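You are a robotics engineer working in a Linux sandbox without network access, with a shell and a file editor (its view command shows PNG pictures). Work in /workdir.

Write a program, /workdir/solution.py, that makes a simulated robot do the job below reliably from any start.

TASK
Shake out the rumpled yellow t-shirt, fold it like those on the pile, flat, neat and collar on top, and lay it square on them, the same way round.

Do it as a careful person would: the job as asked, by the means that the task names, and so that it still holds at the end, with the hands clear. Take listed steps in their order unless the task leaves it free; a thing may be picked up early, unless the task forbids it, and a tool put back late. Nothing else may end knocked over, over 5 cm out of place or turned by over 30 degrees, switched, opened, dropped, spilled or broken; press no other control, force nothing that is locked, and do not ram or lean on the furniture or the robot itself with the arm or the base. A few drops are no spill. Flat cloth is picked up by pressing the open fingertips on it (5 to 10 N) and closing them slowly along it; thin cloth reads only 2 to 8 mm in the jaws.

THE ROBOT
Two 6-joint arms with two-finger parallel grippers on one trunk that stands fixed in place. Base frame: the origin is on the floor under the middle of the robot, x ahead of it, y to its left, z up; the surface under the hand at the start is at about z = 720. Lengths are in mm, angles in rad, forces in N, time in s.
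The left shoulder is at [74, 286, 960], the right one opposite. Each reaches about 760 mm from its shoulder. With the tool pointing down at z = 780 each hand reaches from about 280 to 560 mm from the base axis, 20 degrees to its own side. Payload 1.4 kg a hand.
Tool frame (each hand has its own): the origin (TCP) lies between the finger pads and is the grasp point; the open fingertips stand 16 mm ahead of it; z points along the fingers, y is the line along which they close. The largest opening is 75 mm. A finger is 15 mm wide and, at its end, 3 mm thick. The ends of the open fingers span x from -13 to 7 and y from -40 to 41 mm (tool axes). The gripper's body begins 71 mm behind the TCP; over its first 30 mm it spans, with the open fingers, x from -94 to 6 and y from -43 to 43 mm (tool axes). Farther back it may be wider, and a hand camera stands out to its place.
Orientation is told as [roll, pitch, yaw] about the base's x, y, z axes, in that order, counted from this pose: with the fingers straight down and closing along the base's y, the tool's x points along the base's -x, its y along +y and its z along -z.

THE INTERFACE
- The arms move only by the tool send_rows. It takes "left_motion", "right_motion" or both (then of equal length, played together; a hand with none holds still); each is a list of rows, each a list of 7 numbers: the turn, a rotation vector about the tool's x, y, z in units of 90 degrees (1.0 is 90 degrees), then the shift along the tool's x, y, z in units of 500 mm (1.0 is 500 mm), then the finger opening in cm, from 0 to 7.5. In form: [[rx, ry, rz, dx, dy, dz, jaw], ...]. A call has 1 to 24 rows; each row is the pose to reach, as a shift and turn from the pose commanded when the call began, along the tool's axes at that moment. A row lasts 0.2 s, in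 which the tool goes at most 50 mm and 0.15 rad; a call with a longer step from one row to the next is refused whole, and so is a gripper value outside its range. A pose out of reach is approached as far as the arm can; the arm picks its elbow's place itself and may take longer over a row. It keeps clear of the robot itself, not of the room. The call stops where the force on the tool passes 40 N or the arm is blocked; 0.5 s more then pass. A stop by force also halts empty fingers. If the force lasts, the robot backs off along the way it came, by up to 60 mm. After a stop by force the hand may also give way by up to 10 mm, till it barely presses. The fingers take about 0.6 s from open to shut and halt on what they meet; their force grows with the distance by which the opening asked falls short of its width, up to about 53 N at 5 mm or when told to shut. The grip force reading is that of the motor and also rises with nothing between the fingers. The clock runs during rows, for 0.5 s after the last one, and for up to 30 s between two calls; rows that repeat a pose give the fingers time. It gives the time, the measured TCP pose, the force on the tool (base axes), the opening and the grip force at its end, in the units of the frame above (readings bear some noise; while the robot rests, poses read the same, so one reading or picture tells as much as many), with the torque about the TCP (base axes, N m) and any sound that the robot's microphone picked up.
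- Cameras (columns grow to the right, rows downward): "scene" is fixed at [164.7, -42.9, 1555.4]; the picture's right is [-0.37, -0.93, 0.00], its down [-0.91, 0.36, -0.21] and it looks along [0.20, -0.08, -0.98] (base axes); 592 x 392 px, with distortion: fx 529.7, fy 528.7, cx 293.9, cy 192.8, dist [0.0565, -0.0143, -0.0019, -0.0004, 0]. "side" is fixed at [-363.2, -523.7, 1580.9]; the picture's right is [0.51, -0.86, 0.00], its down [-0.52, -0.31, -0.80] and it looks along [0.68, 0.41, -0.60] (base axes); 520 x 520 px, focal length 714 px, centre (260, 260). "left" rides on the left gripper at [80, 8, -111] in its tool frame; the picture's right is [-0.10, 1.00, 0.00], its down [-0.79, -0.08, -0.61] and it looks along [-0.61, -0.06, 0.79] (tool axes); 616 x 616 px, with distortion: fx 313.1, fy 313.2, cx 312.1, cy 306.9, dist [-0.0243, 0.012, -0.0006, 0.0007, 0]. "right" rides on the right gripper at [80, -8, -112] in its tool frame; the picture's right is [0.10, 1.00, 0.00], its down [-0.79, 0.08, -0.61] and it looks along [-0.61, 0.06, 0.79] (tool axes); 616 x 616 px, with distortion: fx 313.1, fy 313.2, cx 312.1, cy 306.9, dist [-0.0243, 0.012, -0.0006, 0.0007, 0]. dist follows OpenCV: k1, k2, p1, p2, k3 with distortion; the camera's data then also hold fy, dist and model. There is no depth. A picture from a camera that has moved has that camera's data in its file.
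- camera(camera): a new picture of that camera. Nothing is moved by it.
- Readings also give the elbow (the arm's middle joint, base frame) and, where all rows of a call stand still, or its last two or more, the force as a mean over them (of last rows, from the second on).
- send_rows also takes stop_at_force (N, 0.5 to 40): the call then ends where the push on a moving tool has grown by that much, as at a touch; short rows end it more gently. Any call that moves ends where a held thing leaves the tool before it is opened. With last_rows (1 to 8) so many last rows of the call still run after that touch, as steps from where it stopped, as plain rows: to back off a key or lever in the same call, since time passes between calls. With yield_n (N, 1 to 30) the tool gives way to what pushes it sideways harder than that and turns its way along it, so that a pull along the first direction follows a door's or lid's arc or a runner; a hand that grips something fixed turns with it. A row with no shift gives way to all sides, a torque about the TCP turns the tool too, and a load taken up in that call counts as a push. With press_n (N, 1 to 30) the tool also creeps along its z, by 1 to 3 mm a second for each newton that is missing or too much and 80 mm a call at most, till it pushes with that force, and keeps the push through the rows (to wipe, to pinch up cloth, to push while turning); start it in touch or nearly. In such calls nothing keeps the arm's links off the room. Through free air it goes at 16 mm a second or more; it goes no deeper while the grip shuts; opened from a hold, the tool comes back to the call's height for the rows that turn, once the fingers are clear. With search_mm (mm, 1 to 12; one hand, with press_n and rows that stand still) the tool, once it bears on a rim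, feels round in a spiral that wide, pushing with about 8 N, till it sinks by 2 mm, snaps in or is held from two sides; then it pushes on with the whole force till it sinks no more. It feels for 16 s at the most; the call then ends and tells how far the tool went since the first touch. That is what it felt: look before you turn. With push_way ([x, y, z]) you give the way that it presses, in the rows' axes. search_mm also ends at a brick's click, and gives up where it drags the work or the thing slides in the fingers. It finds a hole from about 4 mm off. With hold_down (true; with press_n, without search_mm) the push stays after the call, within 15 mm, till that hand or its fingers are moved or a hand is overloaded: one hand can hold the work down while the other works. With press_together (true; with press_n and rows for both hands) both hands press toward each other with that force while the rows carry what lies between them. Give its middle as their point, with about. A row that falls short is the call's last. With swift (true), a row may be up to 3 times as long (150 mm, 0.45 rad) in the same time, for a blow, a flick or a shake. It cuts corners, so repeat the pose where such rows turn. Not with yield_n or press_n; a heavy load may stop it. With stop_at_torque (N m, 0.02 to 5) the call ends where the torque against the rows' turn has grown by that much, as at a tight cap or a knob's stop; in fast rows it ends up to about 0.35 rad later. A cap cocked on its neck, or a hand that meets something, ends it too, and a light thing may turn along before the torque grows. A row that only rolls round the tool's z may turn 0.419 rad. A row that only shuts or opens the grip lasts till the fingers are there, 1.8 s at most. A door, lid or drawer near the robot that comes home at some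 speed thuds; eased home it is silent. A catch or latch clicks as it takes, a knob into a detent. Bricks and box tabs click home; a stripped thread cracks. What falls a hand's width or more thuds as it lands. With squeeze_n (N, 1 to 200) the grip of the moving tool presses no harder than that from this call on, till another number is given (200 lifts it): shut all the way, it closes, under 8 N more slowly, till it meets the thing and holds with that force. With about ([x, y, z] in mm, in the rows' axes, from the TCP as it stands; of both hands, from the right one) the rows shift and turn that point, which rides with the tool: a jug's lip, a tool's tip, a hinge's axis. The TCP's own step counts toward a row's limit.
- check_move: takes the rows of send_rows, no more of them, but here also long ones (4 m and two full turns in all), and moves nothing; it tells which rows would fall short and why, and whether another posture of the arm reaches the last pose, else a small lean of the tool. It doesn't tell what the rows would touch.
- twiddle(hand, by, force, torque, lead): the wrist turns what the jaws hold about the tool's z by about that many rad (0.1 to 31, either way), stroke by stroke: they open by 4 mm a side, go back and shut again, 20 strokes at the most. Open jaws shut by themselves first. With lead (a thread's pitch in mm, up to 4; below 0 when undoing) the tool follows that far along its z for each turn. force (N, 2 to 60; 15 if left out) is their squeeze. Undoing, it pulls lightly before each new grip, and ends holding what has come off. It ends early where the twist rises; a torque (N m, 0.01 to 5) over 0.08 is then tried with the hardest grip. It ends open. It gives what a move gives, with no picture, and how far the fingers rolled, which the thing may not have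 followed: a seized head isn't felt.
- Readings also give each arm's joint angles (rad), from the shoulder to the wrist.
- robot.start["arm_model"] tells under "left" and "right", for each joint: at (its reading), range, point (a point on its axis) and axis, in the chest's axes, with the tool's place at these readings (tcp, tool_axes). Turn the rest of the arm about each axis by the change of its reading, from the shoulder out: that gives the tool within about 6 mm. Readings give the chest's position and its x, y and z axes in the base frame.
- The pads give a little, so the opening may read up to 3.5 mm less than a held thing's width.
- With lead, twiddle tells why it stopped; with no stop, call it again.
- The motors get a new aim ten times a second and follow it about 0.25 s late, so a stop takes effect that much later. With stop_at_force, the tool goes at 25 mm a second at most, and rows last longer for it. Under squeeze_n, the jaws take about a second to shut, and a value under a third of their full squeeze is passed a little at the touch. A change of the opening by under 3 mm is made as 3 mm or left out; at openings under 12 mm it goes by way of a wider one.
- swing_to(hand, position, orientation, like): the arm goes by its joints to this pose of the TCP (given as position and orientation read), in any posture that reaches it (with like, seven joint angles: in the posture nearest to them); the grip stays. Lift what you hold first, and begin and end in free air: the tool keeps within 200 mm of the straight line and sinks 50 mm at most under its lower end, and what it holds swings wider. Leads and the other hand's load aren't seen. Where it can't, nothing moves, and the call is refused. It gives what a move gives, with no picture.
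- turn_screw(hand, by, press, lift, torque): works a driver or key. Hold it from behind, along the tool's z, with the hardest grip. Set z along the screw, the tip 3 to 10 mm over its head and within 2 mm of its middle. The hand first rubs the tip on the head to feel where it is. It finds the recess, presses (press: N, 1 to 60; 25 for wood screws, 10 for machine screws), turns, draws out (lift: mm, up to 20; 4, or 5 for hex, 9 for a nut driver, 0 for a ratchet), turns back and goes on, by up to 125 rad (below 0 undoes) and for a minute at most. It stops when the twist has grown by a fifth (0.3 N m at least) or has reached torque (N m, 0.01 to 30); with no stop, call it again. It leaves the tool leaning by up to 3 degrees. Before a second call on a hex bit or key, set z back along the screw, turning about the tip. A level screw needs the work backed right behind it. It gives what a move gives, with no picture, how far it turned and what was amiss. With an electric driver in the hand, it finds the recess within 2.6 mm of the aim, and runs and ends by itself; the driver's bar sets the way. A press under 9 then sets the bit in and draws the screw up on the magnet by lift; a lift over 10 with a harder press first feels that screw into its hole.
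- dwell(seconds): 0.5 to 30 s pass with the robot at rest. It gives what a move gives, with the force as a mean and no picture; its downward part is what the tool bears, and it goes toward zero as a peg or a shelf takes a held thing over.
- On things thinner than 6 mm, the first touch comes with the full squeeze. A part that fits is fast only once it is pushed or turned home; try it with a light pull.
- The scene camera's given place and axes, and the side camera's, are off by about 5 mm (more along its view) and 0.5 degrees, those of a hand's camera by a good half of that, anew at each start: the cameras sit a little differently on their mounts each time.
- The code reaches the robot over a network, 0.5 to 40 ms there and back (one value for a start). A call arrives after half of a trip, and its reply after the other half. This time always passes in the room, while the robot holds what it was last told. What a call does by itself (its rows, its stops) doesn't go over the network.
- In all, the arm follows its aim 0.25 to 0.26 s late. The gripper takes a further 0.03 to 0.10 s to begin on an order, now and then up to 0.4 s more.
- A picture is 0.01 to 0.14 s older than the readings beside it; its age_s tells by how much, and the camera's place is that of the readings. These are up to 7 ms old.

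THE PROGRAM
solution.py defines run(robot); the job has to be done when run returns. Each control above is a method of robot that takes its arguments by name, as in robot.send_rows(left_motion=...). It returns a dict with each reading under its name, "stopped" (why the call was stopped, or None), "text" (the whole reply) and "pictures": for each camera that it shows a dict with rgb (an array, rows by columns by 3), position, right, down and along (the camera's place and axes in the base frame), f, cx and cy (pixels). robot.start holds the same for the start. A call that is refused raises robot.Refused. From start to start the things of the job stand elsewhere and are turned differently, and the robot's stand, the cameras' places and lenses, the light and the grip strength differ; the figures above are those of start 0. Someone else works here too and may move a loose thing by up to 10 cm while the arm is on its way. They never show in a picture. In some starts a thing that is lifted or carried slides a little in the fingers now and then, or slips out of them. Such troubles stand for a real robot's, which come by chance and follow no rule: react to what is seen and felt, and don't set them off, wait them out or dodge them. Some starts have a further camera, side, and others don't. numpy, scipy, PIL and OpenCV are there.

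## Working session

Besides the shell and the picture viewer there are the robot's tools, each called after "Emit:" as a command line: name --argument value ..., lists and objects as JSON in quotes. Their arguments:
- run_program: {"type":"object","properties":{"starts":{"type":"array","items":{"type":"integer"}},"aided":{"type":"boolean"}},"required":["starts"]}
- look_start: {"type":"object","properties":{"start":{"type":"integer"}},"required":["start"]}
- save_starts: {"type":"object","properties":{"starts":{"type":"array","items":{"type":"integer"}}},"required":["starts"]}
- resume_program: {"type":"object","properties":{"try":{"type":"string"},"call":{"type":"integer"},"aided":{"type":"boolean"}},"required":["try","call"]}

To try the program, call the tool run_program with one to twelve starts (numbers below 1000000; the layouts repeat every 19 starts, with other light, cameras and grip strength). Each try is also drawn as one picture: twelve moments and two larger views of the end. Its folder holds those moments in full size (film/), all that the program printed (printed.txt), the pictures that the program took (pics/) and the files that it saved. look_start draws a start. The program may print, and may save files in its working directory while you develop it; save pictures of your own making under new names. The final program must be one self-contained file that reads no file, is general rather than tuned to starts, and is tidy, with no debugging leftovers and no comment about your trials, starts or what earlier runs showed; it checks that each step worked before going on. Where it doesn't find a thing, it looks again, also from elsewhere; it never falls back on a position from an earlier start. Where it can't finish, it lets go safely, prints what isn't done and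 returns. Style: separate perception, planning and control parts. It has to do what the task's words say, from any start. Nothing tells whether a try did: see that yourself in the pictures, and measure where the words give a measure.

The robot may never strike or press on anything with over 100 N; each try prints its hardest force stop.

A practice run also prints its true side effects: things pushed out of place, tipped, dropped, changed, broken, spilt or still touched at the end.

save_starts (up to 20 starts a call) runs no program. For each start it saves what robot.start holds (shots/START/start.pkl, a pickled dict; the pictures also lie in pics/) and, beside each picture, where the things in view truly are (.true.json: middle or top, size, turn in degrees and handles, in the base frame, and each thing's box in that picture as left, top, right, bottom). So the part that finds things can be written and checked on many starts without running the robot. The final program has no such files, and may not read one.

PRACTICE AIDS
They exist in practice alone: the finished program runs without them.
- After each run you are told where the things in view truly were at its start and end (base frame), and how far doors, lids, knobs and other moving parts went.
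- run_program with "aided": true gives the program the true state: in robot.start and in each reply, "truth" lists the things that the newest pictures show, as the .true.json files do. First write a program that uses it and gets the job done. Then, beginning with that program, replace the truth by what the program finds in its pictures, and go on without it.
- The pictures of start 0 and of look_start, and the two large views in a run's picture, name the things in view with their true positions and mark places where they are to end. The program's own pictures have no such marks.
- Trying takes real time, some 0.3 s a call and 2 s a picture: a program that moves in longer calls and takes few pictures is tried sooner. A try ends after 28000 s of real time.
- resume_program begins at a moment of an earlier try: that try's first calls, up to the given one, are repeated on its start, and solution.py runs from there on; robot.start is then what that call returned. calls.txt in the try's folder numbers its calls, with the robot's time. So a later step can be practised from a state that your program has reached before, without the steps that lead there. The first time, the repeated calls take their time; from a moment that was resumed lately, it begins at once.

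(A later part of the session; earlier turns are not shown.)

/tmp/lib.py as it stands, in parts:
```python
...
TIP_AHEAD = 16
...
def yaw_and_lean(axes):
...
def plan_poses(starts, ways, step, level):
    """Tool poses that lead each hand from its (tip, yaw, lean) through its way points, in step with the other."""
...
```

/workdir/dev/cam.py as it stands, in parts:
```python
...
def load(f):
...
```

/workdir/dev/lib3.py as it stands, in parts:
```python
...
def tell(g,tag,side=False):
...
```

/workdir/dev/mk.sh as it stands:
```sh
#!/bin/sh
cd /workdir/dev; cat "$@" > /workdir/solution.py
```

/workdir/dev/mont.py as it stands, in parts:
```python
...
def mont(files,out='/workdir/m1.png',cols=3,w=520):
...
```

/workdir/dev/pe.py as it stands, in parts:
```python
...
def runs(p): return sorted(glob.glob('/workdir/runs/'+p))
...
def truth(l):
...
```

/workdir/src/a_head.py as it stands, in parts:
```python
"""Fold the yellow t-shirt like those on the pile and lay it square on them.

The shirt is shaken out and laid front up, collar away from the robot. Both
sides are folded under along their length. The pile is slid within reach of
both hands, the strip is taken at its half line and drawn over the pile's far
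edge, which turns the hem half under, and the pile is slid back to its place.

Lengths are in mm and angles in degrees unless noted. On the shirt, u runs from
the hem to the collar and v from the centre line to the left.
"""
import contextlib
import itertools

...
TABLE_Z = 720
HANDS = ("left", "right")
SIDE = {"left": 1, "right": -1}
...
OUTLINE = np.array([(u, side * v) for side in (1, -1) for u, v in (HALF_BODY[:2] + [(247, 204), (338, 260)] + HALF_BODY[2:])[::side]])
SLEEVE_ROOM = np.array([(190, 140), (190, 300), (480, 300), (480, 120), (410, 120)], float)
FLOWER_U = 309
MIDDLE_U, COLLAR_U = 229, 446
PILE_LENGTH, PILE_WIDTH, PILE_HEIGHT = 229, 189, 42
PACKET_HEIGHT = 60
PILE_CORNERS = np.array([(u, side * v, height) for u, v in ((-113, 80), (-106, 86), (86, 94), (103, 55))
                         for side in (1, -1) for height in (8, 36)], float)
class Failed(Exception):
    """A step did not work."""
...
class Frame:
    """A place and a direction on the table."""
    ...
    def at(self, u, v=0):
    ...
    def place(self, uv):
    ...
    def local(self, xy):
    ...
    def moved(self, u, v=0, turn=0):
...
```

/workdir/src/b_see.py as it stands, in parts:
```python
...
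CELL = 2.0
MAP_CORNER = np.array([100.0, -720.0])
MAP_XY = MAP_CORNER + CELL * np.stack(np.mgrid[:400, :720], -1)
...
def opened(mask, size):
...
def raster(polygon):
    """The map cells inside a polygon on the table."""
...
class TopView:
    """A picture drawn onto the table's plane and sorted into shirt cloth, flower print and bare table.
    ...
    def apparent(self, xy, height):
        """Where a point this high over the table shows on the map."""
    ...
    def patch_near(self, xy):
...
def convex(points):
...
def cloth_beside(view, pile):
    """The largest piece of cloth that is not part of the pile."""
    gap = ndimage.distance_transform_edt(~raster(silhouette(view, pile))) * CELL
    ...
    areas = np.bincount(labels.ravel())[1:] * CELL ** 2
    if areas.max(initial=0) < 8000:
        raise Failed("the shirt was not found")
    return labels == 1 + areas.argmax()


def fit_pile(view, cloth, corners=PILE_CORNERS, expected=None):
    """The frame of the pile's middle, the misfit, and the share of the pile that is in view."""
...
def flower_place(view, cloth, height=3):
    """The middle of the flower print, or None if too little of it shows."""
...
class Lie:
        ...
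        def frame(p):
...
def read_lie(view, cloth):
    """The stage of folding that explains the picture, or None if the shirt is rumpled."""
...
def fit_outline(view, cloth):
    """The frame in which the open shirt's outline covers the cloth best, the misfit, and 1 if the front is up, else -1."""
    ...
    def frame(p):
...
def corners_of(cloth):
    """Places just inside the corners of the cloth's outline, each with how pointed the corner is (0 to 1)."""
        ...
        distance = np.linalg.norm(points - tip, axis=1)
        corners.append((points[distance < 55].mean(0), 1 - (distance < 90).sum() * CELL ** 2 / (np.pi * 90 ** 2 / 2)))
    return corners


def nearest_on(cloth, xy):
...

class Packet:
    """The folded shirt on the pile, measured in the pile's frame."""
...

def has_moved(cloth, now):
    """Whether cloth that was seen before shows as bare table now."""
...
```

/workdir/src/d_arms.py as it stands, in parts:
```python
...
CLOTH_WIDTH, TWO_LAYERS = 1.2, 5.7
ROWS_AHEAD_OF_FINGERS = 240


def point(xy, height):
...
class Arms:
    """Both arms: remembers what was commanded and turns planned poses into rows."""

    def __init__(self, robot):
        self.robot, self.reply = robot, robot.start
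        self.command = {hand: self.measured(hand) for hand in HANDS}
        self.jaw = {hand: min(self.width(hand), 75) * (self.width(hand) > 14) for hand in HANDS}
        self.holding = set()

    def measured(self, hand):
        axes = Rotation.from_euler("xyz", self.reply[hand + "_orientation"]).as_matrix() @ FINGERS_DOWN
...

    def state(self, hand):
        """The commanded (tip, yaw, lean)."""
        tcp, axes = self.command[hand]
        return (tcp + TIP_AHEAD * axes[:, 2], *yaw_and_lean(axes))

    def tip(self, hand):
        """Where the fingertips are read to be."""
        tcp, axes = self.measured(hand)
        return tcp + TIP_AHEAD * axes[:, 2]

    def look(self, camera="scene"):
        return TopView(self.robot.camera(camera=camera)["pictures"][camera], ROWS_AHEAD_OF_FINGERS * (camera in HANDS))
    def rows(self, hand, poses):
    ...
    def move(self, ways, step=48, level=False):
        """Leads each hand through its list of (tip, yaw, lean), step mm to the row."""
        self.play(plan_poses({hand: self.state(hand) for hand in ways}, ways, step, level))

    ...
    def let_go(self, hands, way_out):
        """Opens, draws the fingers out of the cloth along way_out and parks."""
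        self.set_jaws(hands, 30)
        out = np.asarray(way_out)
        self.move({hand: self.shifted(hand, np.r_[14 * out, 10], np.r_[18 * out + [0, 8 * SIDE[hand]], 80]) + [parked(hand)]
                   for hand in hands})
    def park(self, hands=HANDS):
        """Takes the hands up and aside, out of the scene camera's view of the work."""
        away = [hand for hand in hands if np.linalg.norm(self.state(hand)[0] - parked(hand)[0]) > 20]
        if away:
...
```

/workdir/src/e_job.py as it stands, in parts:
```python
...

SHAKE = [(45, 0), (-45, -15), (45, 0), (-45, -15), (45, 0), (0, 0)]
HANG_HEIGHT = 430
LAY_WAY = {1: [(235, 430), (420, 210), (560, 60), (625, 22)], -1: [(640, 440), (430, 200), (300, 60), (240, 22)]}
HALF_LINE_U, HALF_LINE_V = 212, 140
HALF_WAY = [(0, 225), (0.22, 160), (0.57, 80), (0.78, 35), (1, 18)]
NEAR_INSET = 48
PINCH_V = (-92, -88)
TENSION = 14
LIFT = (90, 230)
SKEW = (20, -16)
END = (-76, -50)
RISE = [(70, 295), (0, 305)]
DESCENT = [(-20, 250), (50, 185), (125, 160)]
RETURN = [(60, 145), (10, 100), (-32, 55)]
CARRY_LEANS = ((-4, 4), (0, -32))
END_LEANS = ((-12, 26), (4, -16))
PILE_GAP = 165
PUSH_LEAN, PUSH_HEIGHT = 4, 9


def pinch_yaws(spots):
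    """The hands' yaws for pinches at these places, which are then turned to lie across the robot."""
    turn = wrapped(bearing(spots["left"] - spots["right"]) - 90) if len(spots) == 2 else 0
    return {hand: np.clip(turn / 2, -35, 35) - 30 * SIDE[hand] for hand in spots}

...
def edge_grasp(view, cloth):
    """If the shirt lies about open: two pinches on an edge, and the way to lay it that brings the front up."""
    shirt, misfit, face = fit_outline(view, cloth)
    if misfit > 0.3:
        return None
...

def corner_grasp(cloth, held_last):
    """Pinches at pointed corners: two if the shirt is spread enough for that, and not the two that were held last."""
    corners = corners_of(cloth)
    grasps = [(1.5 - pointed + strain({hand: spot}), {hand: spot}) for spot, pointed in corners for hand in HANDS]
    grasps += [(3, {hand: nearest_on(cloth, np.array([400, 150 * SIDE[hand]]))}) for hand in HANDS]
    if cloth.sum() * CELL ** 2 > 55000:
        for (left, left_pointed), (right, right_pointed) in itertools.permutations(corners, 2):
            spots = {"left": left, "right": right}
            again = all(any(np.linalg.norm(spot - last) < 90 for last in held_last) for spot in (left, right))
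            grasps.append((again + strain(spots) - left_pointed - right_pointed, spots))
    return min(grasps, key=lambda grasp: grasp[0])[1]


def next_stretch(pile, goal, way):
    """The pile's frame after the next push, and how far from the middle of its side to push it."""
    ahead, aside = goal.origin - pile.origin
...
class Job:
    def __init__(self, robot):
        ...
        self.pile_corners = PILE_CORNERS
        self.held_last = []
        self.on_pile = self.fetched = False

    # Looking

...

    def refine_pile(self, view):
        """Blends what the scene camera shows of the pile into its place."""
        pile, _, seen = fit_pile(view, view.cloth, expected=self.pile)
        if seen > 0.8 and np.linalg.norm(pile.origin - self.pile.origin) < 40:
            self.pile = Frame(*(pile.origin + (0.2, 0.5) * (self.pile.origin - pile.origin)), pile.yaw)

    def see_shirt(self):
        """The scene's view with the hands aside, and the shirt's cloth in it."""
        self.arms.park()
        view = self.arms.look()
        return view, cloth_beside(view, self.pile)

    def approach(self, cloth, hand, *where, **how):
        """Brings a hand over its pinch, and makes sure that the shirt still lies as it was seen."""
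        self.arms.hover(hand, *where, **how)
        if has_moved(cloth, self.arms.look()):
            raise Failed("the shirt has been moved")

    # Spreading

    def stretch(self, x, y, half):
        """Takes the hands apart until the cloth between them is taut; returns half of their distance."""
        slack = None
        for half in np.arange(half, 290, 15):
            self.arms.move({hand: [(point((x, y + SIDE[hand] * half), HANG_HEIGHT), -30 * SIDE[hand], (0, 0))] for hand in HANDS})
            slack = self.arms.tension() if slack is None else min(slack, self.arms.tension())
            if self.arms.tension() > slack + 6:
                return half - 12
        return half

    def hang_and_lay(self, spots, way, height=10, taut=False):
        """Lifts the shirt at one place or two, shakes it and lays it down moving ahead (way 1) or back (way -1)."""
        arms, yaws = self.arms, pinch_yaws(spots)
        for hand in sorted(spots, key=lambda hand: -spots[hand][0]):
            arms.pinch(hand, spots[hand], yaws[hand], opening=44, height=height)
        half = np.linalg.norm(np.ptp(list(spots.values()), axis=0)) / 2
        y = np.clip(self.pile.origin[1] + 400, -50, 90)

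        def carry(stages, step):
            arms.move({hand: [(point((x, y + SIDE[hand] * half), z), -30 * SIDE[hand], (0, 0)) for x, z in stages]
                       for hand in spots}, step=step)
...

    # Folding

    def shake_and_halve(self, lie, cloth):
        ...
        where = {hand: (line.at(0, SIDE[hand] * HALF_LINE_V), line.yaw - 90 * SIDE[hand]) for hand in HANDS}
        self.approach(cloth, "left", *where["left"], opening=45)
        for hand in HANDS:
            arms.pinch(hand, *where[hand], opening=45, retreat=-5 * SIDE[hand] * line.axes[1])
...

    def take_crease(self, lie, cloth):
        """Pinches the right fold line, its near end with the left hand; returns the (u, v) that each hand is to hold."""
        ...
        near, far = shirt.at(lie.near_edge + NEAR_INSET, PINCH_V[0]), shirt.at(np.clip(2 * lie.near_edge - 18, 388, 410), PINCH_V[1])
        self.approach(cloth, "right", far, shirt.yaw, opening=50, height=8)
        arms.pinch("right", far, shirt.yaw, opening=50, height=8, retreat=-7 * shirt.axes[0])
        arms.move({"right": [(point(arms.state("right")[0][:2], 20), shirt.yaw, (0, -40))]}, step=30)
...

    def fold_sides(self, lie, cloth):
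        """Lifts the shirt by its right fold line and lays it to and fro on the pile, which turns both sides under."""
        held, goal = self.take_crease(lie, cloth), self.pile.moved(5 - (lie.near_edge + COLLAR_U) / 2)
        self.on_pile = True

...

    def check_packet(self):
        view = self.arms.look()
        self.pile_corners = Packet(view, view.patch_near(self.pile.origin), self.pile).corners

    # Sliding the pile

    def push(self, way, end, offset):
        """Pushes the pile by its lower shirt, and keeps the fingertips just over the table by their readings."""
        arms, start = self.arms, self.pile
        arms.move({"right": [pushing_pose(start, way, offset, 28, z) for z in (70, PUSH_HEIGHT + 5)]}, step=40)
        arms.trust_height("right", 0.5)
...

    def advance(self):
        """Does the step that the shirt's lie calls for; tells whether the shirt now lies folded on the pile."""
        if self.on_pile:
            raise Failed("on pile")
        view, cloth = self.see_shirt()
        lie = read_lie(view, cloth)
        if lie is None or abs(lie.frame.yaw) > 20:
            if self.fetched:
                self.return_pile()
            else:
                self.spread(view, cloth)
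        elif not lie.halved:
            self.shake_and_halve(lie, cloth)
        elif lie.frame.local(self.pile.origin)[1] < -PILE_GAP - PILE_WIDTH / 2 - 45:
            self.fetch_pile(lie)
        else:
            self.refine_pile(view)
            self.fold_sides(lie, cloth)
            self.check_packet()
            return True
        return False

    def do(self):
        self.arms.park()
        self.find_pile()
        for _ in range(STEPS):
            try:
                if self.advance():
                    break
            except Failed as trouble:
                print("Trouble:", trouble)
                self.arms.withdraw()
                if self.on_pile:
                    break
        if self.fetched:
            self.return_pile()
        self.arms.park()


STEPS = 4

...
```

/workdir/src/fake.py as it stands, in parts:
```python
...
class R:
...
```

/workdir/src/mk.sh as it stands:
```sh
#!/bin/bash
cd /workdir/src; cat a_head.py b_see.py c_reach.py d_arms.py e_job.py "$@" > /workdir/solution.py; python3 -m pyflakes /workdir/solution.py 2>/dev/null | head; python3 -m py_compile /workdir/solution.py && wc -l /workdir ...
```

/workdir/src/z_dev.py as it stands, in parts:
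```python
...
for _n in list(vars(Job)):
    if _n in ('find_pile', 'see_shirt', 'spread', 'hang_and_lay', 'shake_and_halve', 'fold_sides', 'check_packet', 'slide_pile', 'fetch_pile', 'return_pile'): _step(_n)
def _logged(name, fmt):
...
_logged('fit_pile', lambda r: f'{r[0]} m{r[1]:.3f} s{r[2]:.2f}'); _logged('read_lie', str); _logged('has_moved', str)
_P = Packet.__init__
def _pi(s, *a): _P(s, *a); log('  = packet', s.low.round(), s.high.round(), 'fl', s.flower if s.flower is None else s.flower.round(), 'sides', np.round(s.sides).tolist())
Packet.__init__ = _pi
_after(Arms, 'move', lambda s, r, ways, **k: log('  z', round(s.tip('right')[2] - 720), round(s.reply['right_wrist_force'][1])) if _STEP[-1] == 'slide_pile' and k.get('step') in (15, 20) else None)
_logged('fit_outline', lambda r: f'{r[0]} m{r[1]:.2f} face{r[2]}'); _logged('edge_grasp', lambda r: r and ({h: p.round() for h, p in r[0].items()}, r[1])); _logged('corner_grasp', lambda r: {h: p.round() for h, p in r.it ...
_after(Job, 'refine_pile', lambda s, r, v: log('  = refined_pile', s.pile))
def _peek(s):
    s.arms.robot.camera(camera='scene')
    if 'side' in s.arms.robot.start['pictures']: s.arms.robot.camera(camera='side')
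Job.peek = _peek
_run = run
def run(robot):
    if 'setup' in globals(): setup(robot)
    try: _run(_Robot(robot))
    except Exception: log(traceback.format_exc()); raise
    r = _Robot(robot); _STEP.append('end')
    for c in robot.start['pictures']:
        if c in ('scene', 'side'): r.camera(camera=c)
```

View /workdir/m1.png

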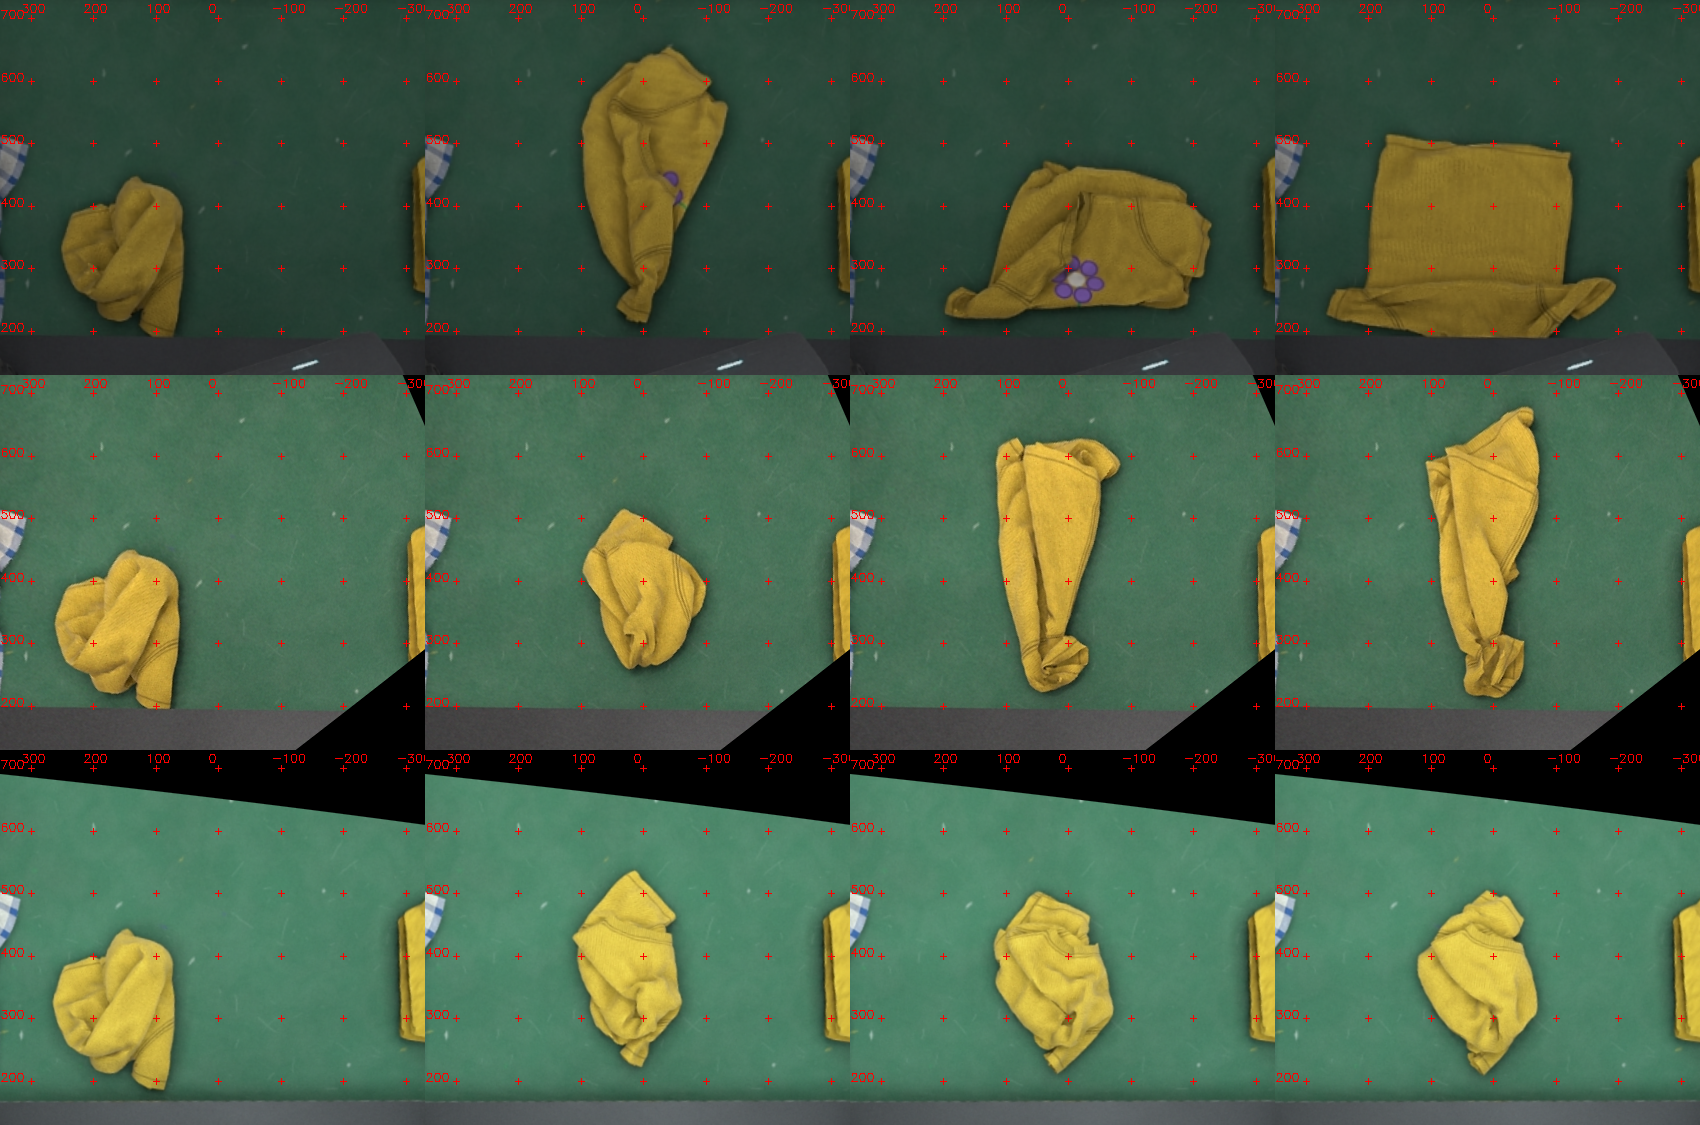

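```bash
cd /workdir/src; cp -r /workdir/src /workdir/src_029; python3 - <<'E'
import re
def sub(f,a,b):
    s=open(f).read(); assert s.count(a)==1,(f,a,s.count(a)); open(f,'w').write(s.replace(a,b))
def between(f,a,b,new):
    s=open(f).read(); i=s.index(a); j=s.index(b,i) if b else len(s); open(f,'w').write(s[:i]+new+s[j:])

between('a_head.py','"""Fold the yellow','import contextlib','''"""Fold the yellow t-shirt like those on the pile and lay it square on them.

The shirt is spread front up, collar away from the robot. It is lifted by its
half line, shaken out and laid down with the hem half under. The pile is slid
within reach of both hands, and the shirt is lifted by its right fold line and
laid to and fro on the pile, which turns both sides under. If it does not lie
neatly, it is taken off and folded anew. At last the pile is slid back.

Lengths are in mm and angles in degrees unless noted. On the shirt, u runs from
the hem to the collar and v from the centre line to the left.
"""
''')
sub('a_head.py','FLOWER_U = 309\n','FLOWER_U, FLOWER_SPREAD = 309, 21.3\n')
sub('a_head.py','PACKET_HEIGHT = 60','PACKET_HEIGHT = 54')

sub('b_see.py','''    """The largest piece of cloth that is not part of the pile."""''','''    """The largest piece of cloth that is not part of the pile, or None."""''')
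sub('b_see.py','''    if areas.max(initial=0) < 8000:
        raise Failed("the shirt was not found")
    return labels == 1 + areas.argmax()''','''    return labels == 1 + areas.argmax() if areas.max(initial=0) > 8000 else None''')
sub('b_see.py','points[distance < 55].mean(0)','points[distance < 48].mean(0)')
between('b_see.py','class Packet:','def has_moved','''def roughness(view, area):
    """How steeply the shade of the plain cloth changes in an area, in percent to the mm; creases raise it."""
    r, g, b = view.rgb.transpose(2, 0, 1) + 5
    plain = (r / g > np.median((r / g)[area]) - 0.12) & (b / g < np.median((b / g)[area]) + 0.13) & view.cloth
    slope = ndimage.gaussian_gradient_magnitude(np.log(r + g + 10), 1.0) / CELL * 100
    slope = slope[area & ndimage.binary_erosion(plain, iterations=3)]
    return np.percentile(slope, 90) if len(slope) else np.inf


class Packet:
    """The folded shirt and the pile under it, seen from above. Each of its faults is under 1 if it lies neatly."""

    def __init__(self, view, cloth, yaw):
        points = view.points(opened(cloth, 3), PACKET_HEIGHT)
        hull = convex(points)
        box = min((Frame(0, 0, yaw + turn) for turn in range(-12, 13)), key=lambda box: np.ptp(box.local(hull), axis=0).prod())
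        low, near_low, near_high, high = np.percentile(box.local(points), (0, 3, 97, 100), axis=0)
        size, self.frame = high - low, box.moved(*(low + high) / 2)
        self.corners = np.vstack([PILE_CORNERS, np.insert(self.frame.local(hull), 2, PACKET_HEIGHT, axis=1)])
        self.faults = {"overhang": max(size - (PILE_LENGTH, PILE_WIDTH)) / 20,
                       "something sticks out": max(np.maximum(high - near_high, near_low - low) - 0.03 * size) / 14}
        flower = flower_place(view, cloth, PACKET_HEIGHT + 12)
        if flower is None:
            self.faults["the front is not on top"] = np.inf
            return
        u, v = self.frame.local(flower)
        petals = view.points(view.flower & cloth, PACKET_HEIGHT + 12)
        chest = Frame(*flower, box.yaw).place([(-66, -70), (-66, 76), (54, 76), (54, -70)])
        self.faults["collar off its place"] = max(abs(v) / 18, abs(size[0] / 2 - u - (COLLAR_U - FLOWER_U)) / 22)
        self.faults["bulges"] = (FLOWER_SPREAD - np.sqrt(np.linalg.eigvalsh(np.cov(petals.T))[0])) / 2
        self.faults["creases"] = roughness(view, raster(view.apparent(chest, PACKET_HEIGHT + 8))) / 1.25


def hand_error(cloth, view, tip, pile):
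    """How a hand truly stands against its readings, as (shift, yaw, lean), or None if its camera's view does not tell.

    The shirt's edge in that view is laid on the edge of the cloth that the scene camera showed.
    """
    gaps = CELL * ndimage.gaussian_filter(ndimage.distance_transform_edt(~cloth) - ndimage.distance_transform_edt(cloth) + cloth, 1)
    edge = view.cloth & ~ndimage.binary_erosion(view.cloth) & ndimage.binary_dilation(opened(view.table, 4), iterations=2)
    points = MAP_XY[edge & (np.abs(gaps) < 45)]
    points = points[(np.linalg.norm(points - tip[:2], axis=1) < 300) & (np.abs(pile.local(points)) > (145, 120)).any(1)]
    if len(points) < 100:
        return None
    rays = np.insert(points, 2, TABLE_Z + 3, axis=1) - view.eye

    def misses(error):
        turn = Rotation.from_rotvec(error[3:], degrees=True)
        eye, ways = tip + error[:3] + turn.apply(view.eye - tip), turn.apply(rays)
        landed = eye[:2] + ways[:, :2] * (TABLE_Z + 3 - eye[2]) / ways[:, 2:]
        return ndimage.map_coordinates(gaps, ((landed - MAP_CORNER) / CELL).T, order=1, mode="nearest")

    def residuals(error, scale):
        return np.r_[scale * np.arctan(misses(error) / scale) * np.sqrt(40 / len(rays)), error / (10, 10, 4, 3, 3, 3)]

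    error = np.zeros(6)
    for scale in (20, 5, 2):
        error = optimize.least_squares(residuals, error, args=(scale,)).x
    if np.median(np.abs(misses(error))) > 1.6 or np.abs(error / (35, 35, 20, 10, 10, 10)).max() > 1:
        return None
    return error[:3] * (1, 1, 0), error[5], np.array([error[4], -error[3]])


''')

sub('d_arms.py','ROWS_AHEAD_OF_FINGERS = 240\n','ROWS_AHEAD_OF_FINGERS = 240\nNO_ERROR = (np.zeros(3), 0, np.zeros(2))\n')
sub('d_arms.py','''    """Both arms: remembers what was commanded and turns planned poses into rows."""''','''    """Both arms: remembers what was commanded and turns planned poses into rows.

    A hand's error is how it truly stands against its readings; it is made up for until the hand lets go or parks.
    """''')
sub('d_arms.py','''        self.holding = set()

    def measured''','''        self.error = {hand: NO_ERROR for hand in HANDS}
        self.holding = set()

    def measured''')
between('d_arms.py','    def state(self','    def look(','''    def state(self, hand):
        """The (tip, yaw, lean) that the hand was sent to."""
        tcp, axes = self.command[hand]
        return [a + b for a, b in zip((tcp + TIP_AHEAD * axes[:, 2], *yaw_and_lean(axes)), self.error[hand])]

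    def tip(self, hand):
        """Where the fingertips have got to."""
        tcp, axes = self.measured(hand)
        return tcp + TIP_AHEAD * axes[:, 2] + self.error[hand][0]

''')
sub('d_arms.py','''        self.play(plan_poses({hand: self.state(hand) for hand in ways}, ways, step, level))''','''        def aim(hand, pose):
            return [np.subtract(a, b) for a, b in zip(pose, self.error[hand])]

        self.play(plan_poses({hand: aim(hand, self.state(hand)) for hand in ways},
                             {hand: [aim(hand, pose) for pose in way] for hand, way in ways.items()}, step, level))''')
sub('d_arms.py','''        self.set_jaws(hands, 30)
''','''        self.set_jaws(hands, 30)
        self.error.update({hand: NO_ERROR for hand in hands})
''')
sub('d_arms.py','''        away = [hand''','''        self.error.update({hand: NO_ERROR for hand in hands})
        away = [hand''')

f='e_job.py'
between(f,'SHAKE = ','def pinch_yaws','''SHAKE = [(45, 0), (-45, -15), (45, 0), (-45, -15), (45, 0), (0, 0)]
HANG_HEIGHT = 430
LAY_WAY = {1: [(235, 430), (420, 210), (560, 60), (625, 22)], -1: [(640, 440), (430, 200), (300, 60), (240, 22)]}
HALF_LINE_U, HALF_LINE_V = 215, 142
HALF_WAY = [(0, 225), (0.22, 160), (0.57, 80), (0.78, 35), (1, 18)]
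NEAR_INSET = 48
PINCH_V = (-96, -93)
TENSION = 14
LIFT = (90, 190)
SKEW = (20, -16)
END = (-76, -50)
RISE = [(90, 228), (-5, 259)]
DESCENT = [(-28, 195), (34, 170), (116, 160)]
RETURN = [(56, 145), (8, 100), (-32, 55)]
AIM = (9, 0, -4)
CARRY_LEANS = ((-4, 4), (0, -32))
END_LEANS = ((-12, 26), (4, -16))
PILE_GAP = 165
PUSH_LEAN, PUSH_HEIGHT = 4, 9
TOLERANCES = (1.0, 1.15, 1.4, np.inf)
MOST_STEPS = 40


''')
sub(f,'''    shirt, misfit, face = fit_outline(view, cloth)
''','''    if cloth.sum() < 0.6 * raster(OUTLINE + (200, 0)).sum():
        return None
    shirt, misfit, face = fit_outline(view, cloth)
''')
between(f,'def corner_grasp','def next_stretch','''def corner_grasp(cloth, held_last):
    """Pinches at pointed corners, two if there is room for both hands, and not just those that were held last."""
    def again(*spots):
        return 2 * all(any(np.linalg.norm(spot - last) < 90 for last in held_last) for spot in spots)

    corners = corners_of(cloth)
    grasps = [(1.5 + again(spot) + strain({hand: spot}) - pointed, {hand: spot}) for spot, pointed in corners for hand in HANDS]
    grasps += [(4, {hand: nearest_on(cloth, np.array([400, 150 * SIDE[hand]]))}) for hand in HANDS]
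    for (left, left_pointed), (right, right_pointed) in itertools.permutations(corners, 2):
        spots = {"left": left, "right": right}
        grasps.append((again(left, right) + strain(spots) - left_pointed - right_pointed, spots))
    return min(grasps, key=lambda grasp: grasp[0])[1]


''')
sub(f,'''        self.on_pile = self.fetched = False
''','''        self.on_pile = self.fetched = False
        self.folds = 0
''')
between(f,'    def refine_pile','    # Folding','''    def refine_pile(self, view):
        """Blends what the scene camera shows of the pile into the place that the right hand's camera gave."""
        self.pile = Frame(*(self.pile.origin + self.arms.error["right"][0][:2]), self.pile.yaw)
        pile, _, seen = fit_pile(view, view.cloth, expected=self.pile)
        if seen > 0.7 and np.linalg.norm(pile.origin - self.pile.origin) < 40:
            self.pile = Frame(*(pile.origin + 0.3 * (self.pile.origin - pile.origin)), pile.yaw)

    def see_shirt(self):
        """The scene's view with the hands aside, and the cloth that lies beside the pile in it."""
        self.arms.park()
        view = self.arms.look()
        return view, cloth_beside(view, self.pile)

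    def see_packet(self):
        """Looks straight down on the pile with the right hand's camera."""
        self.arms.jaw["right"] = 75
        middle = self.pile.origin
        for _ in range(3):
            self.arms.move({"right": [(point(middle + (-30, -62), 392), -85, (-22, -15))]})
            view = self.arms.look("right")
            packet = Packet(view, view.patch_near(self.pile.origin), self.pile.yaw)
            off = np.clip(packet.frame.origin - middle, -50, 50)
            if abs(off[1]) < 8:
                break
            middle = middle + off
        return packet

    def approach(self, cloth, pinches):
        """Looks at each pinch (place, yaw) with its hand's camera to learn the hand's error; the first hand stays there."""
        arms, errors = self.arms, {}
        for hand in reversed(pinches):
            arms.park()
            arms.hover(hand, *pinches[hand], opening=75, height=65)
            errors[hand] = hand_error(cloth, arms.look(hand), arms.tip(hand), self.pile) or NO_ERROR
        if has_moved(cloth, arms.look()):
            raise Failed("the shirt has been moved")
        arms.error.update(errors)

    # Spreading

    def stretch(self, x, y, half):
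        """Takes the hands apart until the cloth between them is taut; returns half of their distance."""
        slack = None
        for half in np.arange(half, 290, 15):
            self.arms.move({hand: [(point((x, y + SIDE[hand] * half), HANG_HEIGHT), -30 * SIDE[hand], (0, 0))] for hand in HANDS})
            slack = self.arms.tension() if slack is None else min(slack, self.arms.tension())
            if self.arms.tension() > slack + 6:
                return half - 12
        return half

    def hang_and_lay(self, spots, way, taut):
        """Lifts what is pinched at the spots, shakes it and lays it down moving ahead (way 1) or back (way -1)."""
        arms = self.arms
        half = np.linalg.norm(np.ptp(list(spots.values()), axis=0)) / 2
        y = np.clip(self.pile.origin[1] + 400, -50, 90)
        slant, toe_in = 0.7 * (len(spots) == 1 and not self.fetched), 30 * (half > 100)

        def carry(stages, step):
            arms.move({hand: [(point((x, y + SIDE[hand] * (half + slant * (470 - x))), z), -toe_in * SIDE[hand], (0, 0)) for x, z in stages]
                       for hand in spots}, step=step)

        arms.move({hand: arms.shifted(hand, [0, 0, 130]) for hand in spots})
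        carry([(430, HANG_HEIGHT)], 45)
        self.on_pile, self.pile_corners = False, PILE_CORNERS
        if len(spots) == 2 and not taut:
            half = self.stretch(430, y, min(half, 260))
        carry([(430 + dx, HANG_HEIGHT + dz) for dx, dz in SHAKE] + LAY_WAY[way][:1], 48)
        carry(LAY_WAY[way][1:], 38)
        self.held_last = [arms.tip(hand)[:2] for hand in spots]
        arms.let_go(list(spots), (way, 0))

    def spread(self, view, cloth):
        """Opens a rumpled or wrongly turned shirt by one more step."""
        grasp = edge_grasp(view, cloth)
        spots, way = grasp or (corner_grasp(cloth, self.held_last), -1)
        pinches = {hand: (spots[hand], pinch_yaws(spots)[hand]) for hand in sorted(spots, key=lambda hand: -spots[hand][0])}
        self.approach(cloth, pinches)
        for hand in pinches:
            self.arms.pinch(hand, *pinches[hand], opening=40, height=10)
        self.hang_and_lay(spots, way, taut=grasp is not None)

    def unpack(self):
        """Takes the folded shirt off the pile by its shoulders."""
        spots = {hand: self.pile.at(72, 66 * SIDE[hand]) for hand in HANDS}
        for hand in HANDS:
            self.arms.pinch(hand, spots[hand], 0, opening=34, height=PACKET_HEIGHT + 8, retreat=-20 * self.pile.axes[0])
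        self.hang_and_lay(spots, 1, taut=True)

''')
sub(f,'''        self.approach(cloth, "left", *where["left"], opening=45)
''','''        self.approach(cloth, where)
''')
sub(f,'''    def take_crease(self, lie, cloth):''','''    def take_crease(self, view, cloth, lie):''')
sub(f,'''        self.approach(cloth, "right", far, shirt.yaw, opening=50, height=8)
''','''        self.approach(cloth, {"right": (far, shirt.yaw), "left": (near, shirt.yaw)})
        self.refine_pile(view)
''')
sub(f,'''    def fold_sides(self, lie, cloth):''','''    def fold_sides(self, view, cloth, lie):''')
sub(f,'''        held, goal = self.take_crease(lie, cloth), self.pile.moved(5 - (lie.near_edge + COLLAR_U) / 2)
''','''        held = self.take_crease(view, cloth, lie)
        goal = self.pile.moved(*AIM).moved(-(lie.near_edge + COLLAR_U) / 2)
''')
between(f,'    def check_packet','    # Sliding the pile','''    def check_packet(self):
        """Whether the shirt lies neatly enough on the pile to be left there; each new fold is judged more mildly."""
        packet = self.see_packet()
        fault = max(packet.faults, key=packet.faults.get)
        self.pile_corners, self.folds = packet.corners, self.folds + 1
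        if packet.faults[fault] > 1:
            print(f"Fold {self.folds} is not quite neat: {fault}")
        return packet.faults[fault] <= TOLERANCES[self.folds - 1]

''')
between(f,'    def advance(self)',None,'''    def advance(self):
        """Does the step that the shirt's lie calls for; tells whether the shirt now lies folded on the pile."""
        view, cloth = self.see_shirt()
        if cloth is None and not self.on_pile:
            raise Failed("the shirt was not found")
        lie = None if self.on_pile else read_lie(view, cloth)
        straight = lie is not None and abs(lie.frame.yaw) < 20
        if cloth is None:
            self.unpack()
        elif straight and lie.halved:
            if lie.frame.local(self.pile.origin)[1] > -PILE_GAP - PILE_WIDTH / 2 - 45:
                self.fold_sides(view, cloth, lie)
                return self.check_packet()
            self.fetch_pile(lie)
        elif self.fetched and not self.on_pile:
            self.return_pile()
        elif straight:
            self.shake_and_halve(lie, cloth)
        else:
            self.spread(view, cloth)
        return False

    def attempt(self, step):
        """Does a step; where it fails, lets go and clears the hands away."""
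        try:
            return step()
        except Failed as trouble:
            print("Trouble:", trouble)
            self.arms.withdraw()
            return False

    def do(self):
        self.arms.park()
        self.find_pile()
        if not any(self.attempt(self.advance) for _ in range(MOST_STEPS)):
            print("Not done: the shirt is not folded on the pile")
        for _ in range(3):
            if self.fetched:
                self.attempt(self.return_pile)
        if self.fetched:
            print("Not done: the pile is not back in its place")
        self.arms.park()


def run(robot):
    job = Job(robot)
    try:
        job.do()
    except Failed as trouble:
        print("Not done:", trouble)
        job.arms.withdraw()
''')

f='z_dev.py'
between(f,'_P = Packet.__init__','_after(Arms, \'move\', lambda s, r, ways, **k: log(\'  z\'','''_P = Packet.__init__
def _pi(s, *a): _P(s, *a); log('  = packet', s.frame, {k[:4]: round(float(v), 2) for k, v in s.faults.items()})
Packet.__init__ = _pi
_logged('hand_error', lambda r: r and (r[0][:2].round(), round(r[1], 1), r[2].round(1)))
_cp = Job.check_packet
def _check(s):
    r = _cp(s); s.arms.park(); _STEP.append('check_packet'); _peek(s); _STEP.pop(); return r
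Job.check_packet = _check
''')
sub(f,"'spread', 'hang_and_lay',","'spread', 'unpack', 'hang_and_lay',")
sub(f,"Job.peek = _peek\n","""Job.peek = _peek
_adv = Job.advance
def _advance(s):
    if time.time() - _T0 > LIMIT: log('TIME UP'); return True
    return _adv(s)
Job.advance = _advance
LIMIT = 3700
""")
E
cat > v1.py <<'E'

def setup(robot):
    import os
    s = int(os.getcwd().split('_start')[-1])
    globals().update(VARS.get(s, {})); log('V', s, VARS.get(s))
PAT = False
_cq = Job.check_packet
def _pat(s):
    r = _cq(s)
    if r and PAT:
        A = s.arms
        for uv in ((-88, -55), (-88, 55), (-20, 55), (-20, -55)):
            xy = s.pile.at(*uv); A.hover('right', xy, 0, opening=60, height=75); A.move({'right': [(point(xy, 64), 0, (0, 0))]}, step=25)
            A.press('right', 8); A.rise('right', 45)
        A.park(); _STEP.append('patted'); _peek(s); _STEP.pop()
    return r
Job.check_packet = _pat
A = dict(TAG='A', TOLERANCES=(1.3, 9))
P = dict(TAG='P', TOLERANCES=(1.3, 9), PAT=True)
R = dict(TAG='R', TOLERANCES=(0, 9))
VARS = {**{s: A for s in (333, 329, 334, 331, 322, 341)}, **{s: P for s in (319, 321)}, **{s: R for s in (304, 307, 309, 317)}, 1: globals()[__import__('os').environ.get('V', 'A')]}
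E
python3 -c "print([s%19 for s in (333, 329, 334, 331, 322, 341,319,321,304,307,309,317)])"; ./mk.sh z_dev.py v1.py; cat fake.py
```

```text
[10, 6, 11, 8, 18, 18, 15, 17, 0, 3, 5, 13]
1108 /workdir/solution.py
import sys,os,pickle,numpy as np,cv2
os.makedirs('/tmp/fk_start1',exist_ok=True);os.chdir('/tmp/fk_start1')
G={};exec(open('/workdir/solution.py').read(),G);globals().update({k:G[k] for k in('Frame','Rotation','FINGERS_DOWN','BODY','HANDS')})
class R:
    class Refused(Exception):pass
    def __init__(s,hem=(190,-64,-2),pile=(371,-488,0)):
        s.start=pickle.load(open('/workdir/shots/0/start.pkl','rb'));s.st=dict(s.start);s.shirt=Frame(*hem);s.folds=0;s.pile=Frame(*pile);s.held={};s.rel=0;s.on=False
    def pose(s,h):return np.array(s.st[h+'_position'],float),Rotation.from_euler('xyz',s.st[h+'_orientation']).as_matrix()@FINGERS_DOWN
    def check_move(s,**k):return dict(text='every row is in reach')
    def dwell(s,**k):return dict(s.st)
    def send_rows(s,**k):
        n=0
        for h in HANDS:
            rows=k.get(h+'_motion')
            if not rows:continue
            assert 1<=len(rows)<=24 and (n in(0,len(rows)));n=len(rows);p,Q=s.pose(h);pp,QQ=p,Q;m=3 if k.get('swift') else 1
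            for r in rows:
                assert 0<=r[6]<=7.5
                a=p+Q@np.array(r[3:6])*500;A=Q@Rotation.from_rotvec(np.array(r[:3])*np.pi/2).as_matrix()
                assert np.linalg.norm(a-pp)<=50*m and Rotation.from_matrix(A@QQ.T).magnitude()<=.15*m,(a,pp)
                t=a+16*A[:,2];mg=G['pose_margin'](h,t,A)
                if mg<-6:print('margin',h,t.round(),round(float(mg)))
                if h=='right' and t[2]<745 and r[6]>7:
                    u,v=s.pile.local(t[:2])
                    if abs(u)<115 and abs(v)<94:s.pile=Frame(*(s.pile.origin+(a-pp)[:2]),0)
                pp,QQ=a,A
            s.st[h+'_position']=list(a);s.st[h+'_orientation']=list(Rotation.from_matrix(A@FINGERS_DOWN).as_euler('xyz'))
            if r[6]==0:s.held.setdefault(h,t)
            elif h in s.held:
                t0=s.held.pop(h);s.rel+=1
                if s.rel%2==0:
                    s.folds+=1;s.shirt=Frame(88,60,0);s.on=s.folds>1;s.st['f']=s.folds
            s.st[h+'_grip_width']=r[6]*10 or 6.5;s.st[h+"_finger_force"]=20;s.st[h+'_wrist_force']=[0,0,8 if 'press_n' in k else 0]
        s.st['time']+=.2*n+.5;s.st.update(stopped=None,text='time: 1');return dict(s.st)
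    def camera(s,camera):
        c=dict(s.start['pictures'][camera]);c['dist']=np.zeros(5)
        if camera in HANDS:
            p,Q=s.pose(camera);c.update(position=p+Q@[80,-8,-112],right=Q@[.1,1,0],down=Q@[-.79,.08,-.61],along=Q@[-.61,.06,.79])
        H,W=c['rgb'].shape[:2];im=np.zeros((H,W,3),np.uint8);im[:]=(50,110,75)
        def poly(P,z,col):
            P=np.vstack([np.linspace(a,b,8) for a,b in zip(P,np.roll(P,-1,0))]);q=G['project'](c,np.c_[P,np.full(len(P),720+z)]);q=q[q[:,0]!=-10]
            if len(q)>2:cv2.fillPoly(im,[q.round().astype(np.int32)],col)
        def fl(p,z):poly(p+38*np.c_[np.cos(np.arange(12)*.52),np.sin(np.arange(12)*.52)],z,(170,110,200))
        Yc=(200,160,40)
        if not s.on:poly(s.shirt.place(np.maximum(BODY,(205*s.folds,-999))),3,Yc);fl(s.shirt.at(309),3)
        for z in range(8,60 if s.on else 40,7):poly(s.pile.place([(-114,94),(92,94),(112,55),(112,-55),(92,-94),(-114,-94)]),z,Yc)
        fl(s.pile.at(-10),z);c['rgb']=im
        return dict(s.st,pictures={camera:c})
if __name__=='__main__':
    r=R(*eval(sys.argv[1])) if len(sys.argv)>1 else R();G['run'](r);print(r.pile,r.st['time'])
```

```bash
cd /workdir/src; python3 - <<'E'
def sub(f,a,b):
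    s=open(f).read(); assert s.count(a)==1,(f,a,s.count(a)); open(f,'w').write(s.replace(a,b))
f='e_job.py'
sub(f,"        self.held_last = []\n","        self.held_last, self.hand_errors = [], {}\n")
sub(f,"        arms, errors = self.arms, {}\n","        arms = self.arms\n")
sub(f,"            errors[hand] = hand_error","            self.hand_errors[hand] = hand_error")
sub(f,"        arms.error.update(errors)\n","        arms.error.update(self.hand_errors)\n")
sub(f,"        spots = {hand: self.pile.at(72, 66 * SIDE[hand]) for hand in HANDS}\n","        spots = {hand: self.pile.at(72, 66 * SIDE[hand]) for hand in HANDS}\n        self.arms.error.update(self.hand_errors)\n")
sub('fake.py',"s.folds+=1;s.shirt=Frame(88,60,0);s.on=s.folds>1;","s.folds=(s.folds+1)%3;s.shirt=Frame(88,60,0) if s.folds else Frame(200,90,0);s.on=s.folds>1;")
E
./mk.sh z_dev.py v1.py; V=R timeout 500 python3 fake.py "((190,-10,-2),(371,-388,0))"; grep -e "^>" -e "  =" -e PRINT -e FAIL /tmp/fk_start1/log.txt | grep -v fit_pile | cut -c1-150 | head -70
python3 - <<'E'
import sys;sys.argv=['x'];exec(open('/workdir/src/fake.py').read().split("if __name__")[0])
for h in HANDS:
  for py in (-388,-488,-288):
    r=R();j=G['Job'](r);j.pile=Frame(371,py,0);j.arms.park();sp=np.array([350,50.]);j.arms.pinch(h,sp,0);print(h,py);j.hang_and_lay({h:sp},-1,False)
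E
```

```text
1109 /workdir/solution.py
Fold 1 is not quite neat: bulges
Fold 2 is not quite neat: bulges
F(375,-389,0.0) 264.79999999999984
> 1 find_pile real 0
> 3 see_shirt real 0
> 4 shake_and_halve Lie0 F(190,-9,-2.0) e0 m0.000 fl[307 1] real 1
> 24 see_shirt real 1
> 25 fetch_pile Lie1 F(87,60,0.1) e207 m0.000 fl[310 1] real 1
> 27 slide_pile F(375,-199,0.0) real 1
> 43 see_shirt real 2
> 45 fold_sides Lie1 F(87,60,-0.0) e207 m0.000 fl[310 1] real 2
> 73 check_packet real 2
PRINT Fold 1 is not quite neat: bulges
> 78 see_shirt real 3
> 79 unpack real 3
> 89 hang_and_lay 1 real 3
> 96 see_shirt real 3
> 97 return_pile real 3
> 97 slide_pile F(374,-382,0.4) real 3
> 113 see_shirt real 4
> 115 shake_and_halve Lie0 F(200,90,0.0) e0 m0.000 fl[308 0] real 4
> 135 see_shirt real 4
> 136 fetch_pile Lie1 F(87,60,0.1) e207 m0.000 fl[310 1] real 5
> 136 slide_pile F(375,-199,0.0) real 5
> 152 see_shirt real 5
> 154 fold_sides Lie1 F(87,60,0.0) e206 m0.000 fl[310 1] real 5
> 182 check_packet real 6
PRINT Fold 2 is not quite neat: bulges
> 187 return_pile real 6
> 187 slide_pile F(374,-382,0.4) real 6
left -388
left -488
margin left [ 640. -169. 1160.] -33
left -288
right -388
margin right [ 640.  131. 1160.] -13
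right -488
right -288
margin right [ 605.  185. 1158.] -17
margin right [ 640.  209. 1160.] -55
margin right [ 617.  193. 1133.] -18
```

```bash
cd /workdir/src; grep -e "hand_error" -e packet -e refined /tmp/fk_start1/log.txt | grep "=" | cut -c1-150 | head -14; python3 - <<'E'
def sub(f,a,b):
    s=open(f).read(); assert s.count(a)==1,(f,a,s.count(a)); open(f,'w').write(s.replace(a,b))
sub('e_job.py','slant * (470 - x)','slant * max(470 - x, -40)')
E
./mk.sh z_dev.py v1.py; cd ../dev; cat > he3.py <<'E'
from pe import *
for r in sorted(runs('030_*'),key=lambda r:int(r[-3:])%19):
    L=open(r+'/log.txt').read().split('\n')
    v=TopView(load(sorted(glob.glob(r+'/pics/*scene.png'))[1]));pile=truth([l for l in L if 'see_shirt [' in l][0]);cl=cloth_beside(v,pile)
    cs=[load(f) for f in sorted(glob.glob(r+f'/pics/*left.png'))[-3:]]
    tips=[np.array([float(x) for x in re.search(r'\|\w \[(.*?)\]',l)[1].split()]) for l in L if 'look |l' in l]
    o=[hand_error(cl,TopView(c,240),t,pile) for c,t in zip(cs,tips)]
    print(int(r[-3:])%19,*[e and f'{e[0][:2].round()} {e[1]:.1f} {e[2].round(1)} |' for e in o])
E
python3 he3.py
```

```text
1109 /workdir/solution.py
0 [-3. -0.] 5.3 [0.2 1.8] | [-6. -1.] 5.0 [-1.   1.2] | [-6.  1.] 3.1 [-0.2 -0.4] |
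3 [ 3. -3.] -2.6 [-1.1 -1.9] | [ 2. -3.] -2.9 [-1.1 -2.3] | [ 4. -1.] -2.6 [-0.3 -1.1] |
6 [  6. -10.] 1.1 [-5.   2.9] | [  6. -12.] 1.0 [-5.   2.8] | None
6 [ -0. -22.] 2.0 [-4.3  1.5] | [ -2. -22.] 1.5 [-4.5  1.9] | None
7 [3. 3.] 2.4 [-2.2  2.4] | [ 3. -1.] 2.5 [-2.   1.4] | None
10 None None None
10 None None None
13 [-4. -1.] -1.8 [-2.2 -1. ] | [-3. -3.] -2.1 [-1.9 -1.4] | None
14 None None None
15 None None None
16 [  3. -16.] 0.2 [-0.2 -2.2] | [  4. -17.] -0.3 [-0.5 -2.3] | None
17 [3. 3.] -1.1 [ 2.3 -1.4] | [5. 5.] -0.7 [ 2.7 -0.6] | [4. 5.] -0.7 [ 1.8 -0.8] |
```

```bash
cd /workdir/dev; cat > he4.py <<'E'
from pe import *
from mont import mont
ims=[]
for r in runs('030_start295')+runs('030_start300'):
    L=open(r+'/log.txt').read().split('\n')
    cs=[load(f) for f in sorted(glob.glob(r+f'/pics/*left.png'))[-3:]]
    for c in cs:
        view=TopView(c,240);edge = view.cloth & ~ndimage.binary_erosion(view.cloth) & ndimage.binary_dilation(opened(view.table, 4), iterations=2)
        im=view.rgb[...,::-1].astype(np.uint8).copy();im[view.table]=(200,100,0);im[edge]=(0,0,255);print(edge.sum());ims.append(cv2.resize(im[320:0:-1,600:280:-1],(480,480),interpolation=0))
mont(ims,cols=3,w=480)
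E
python3 he4.py
```

```text
355
137
60
338
172
46
```

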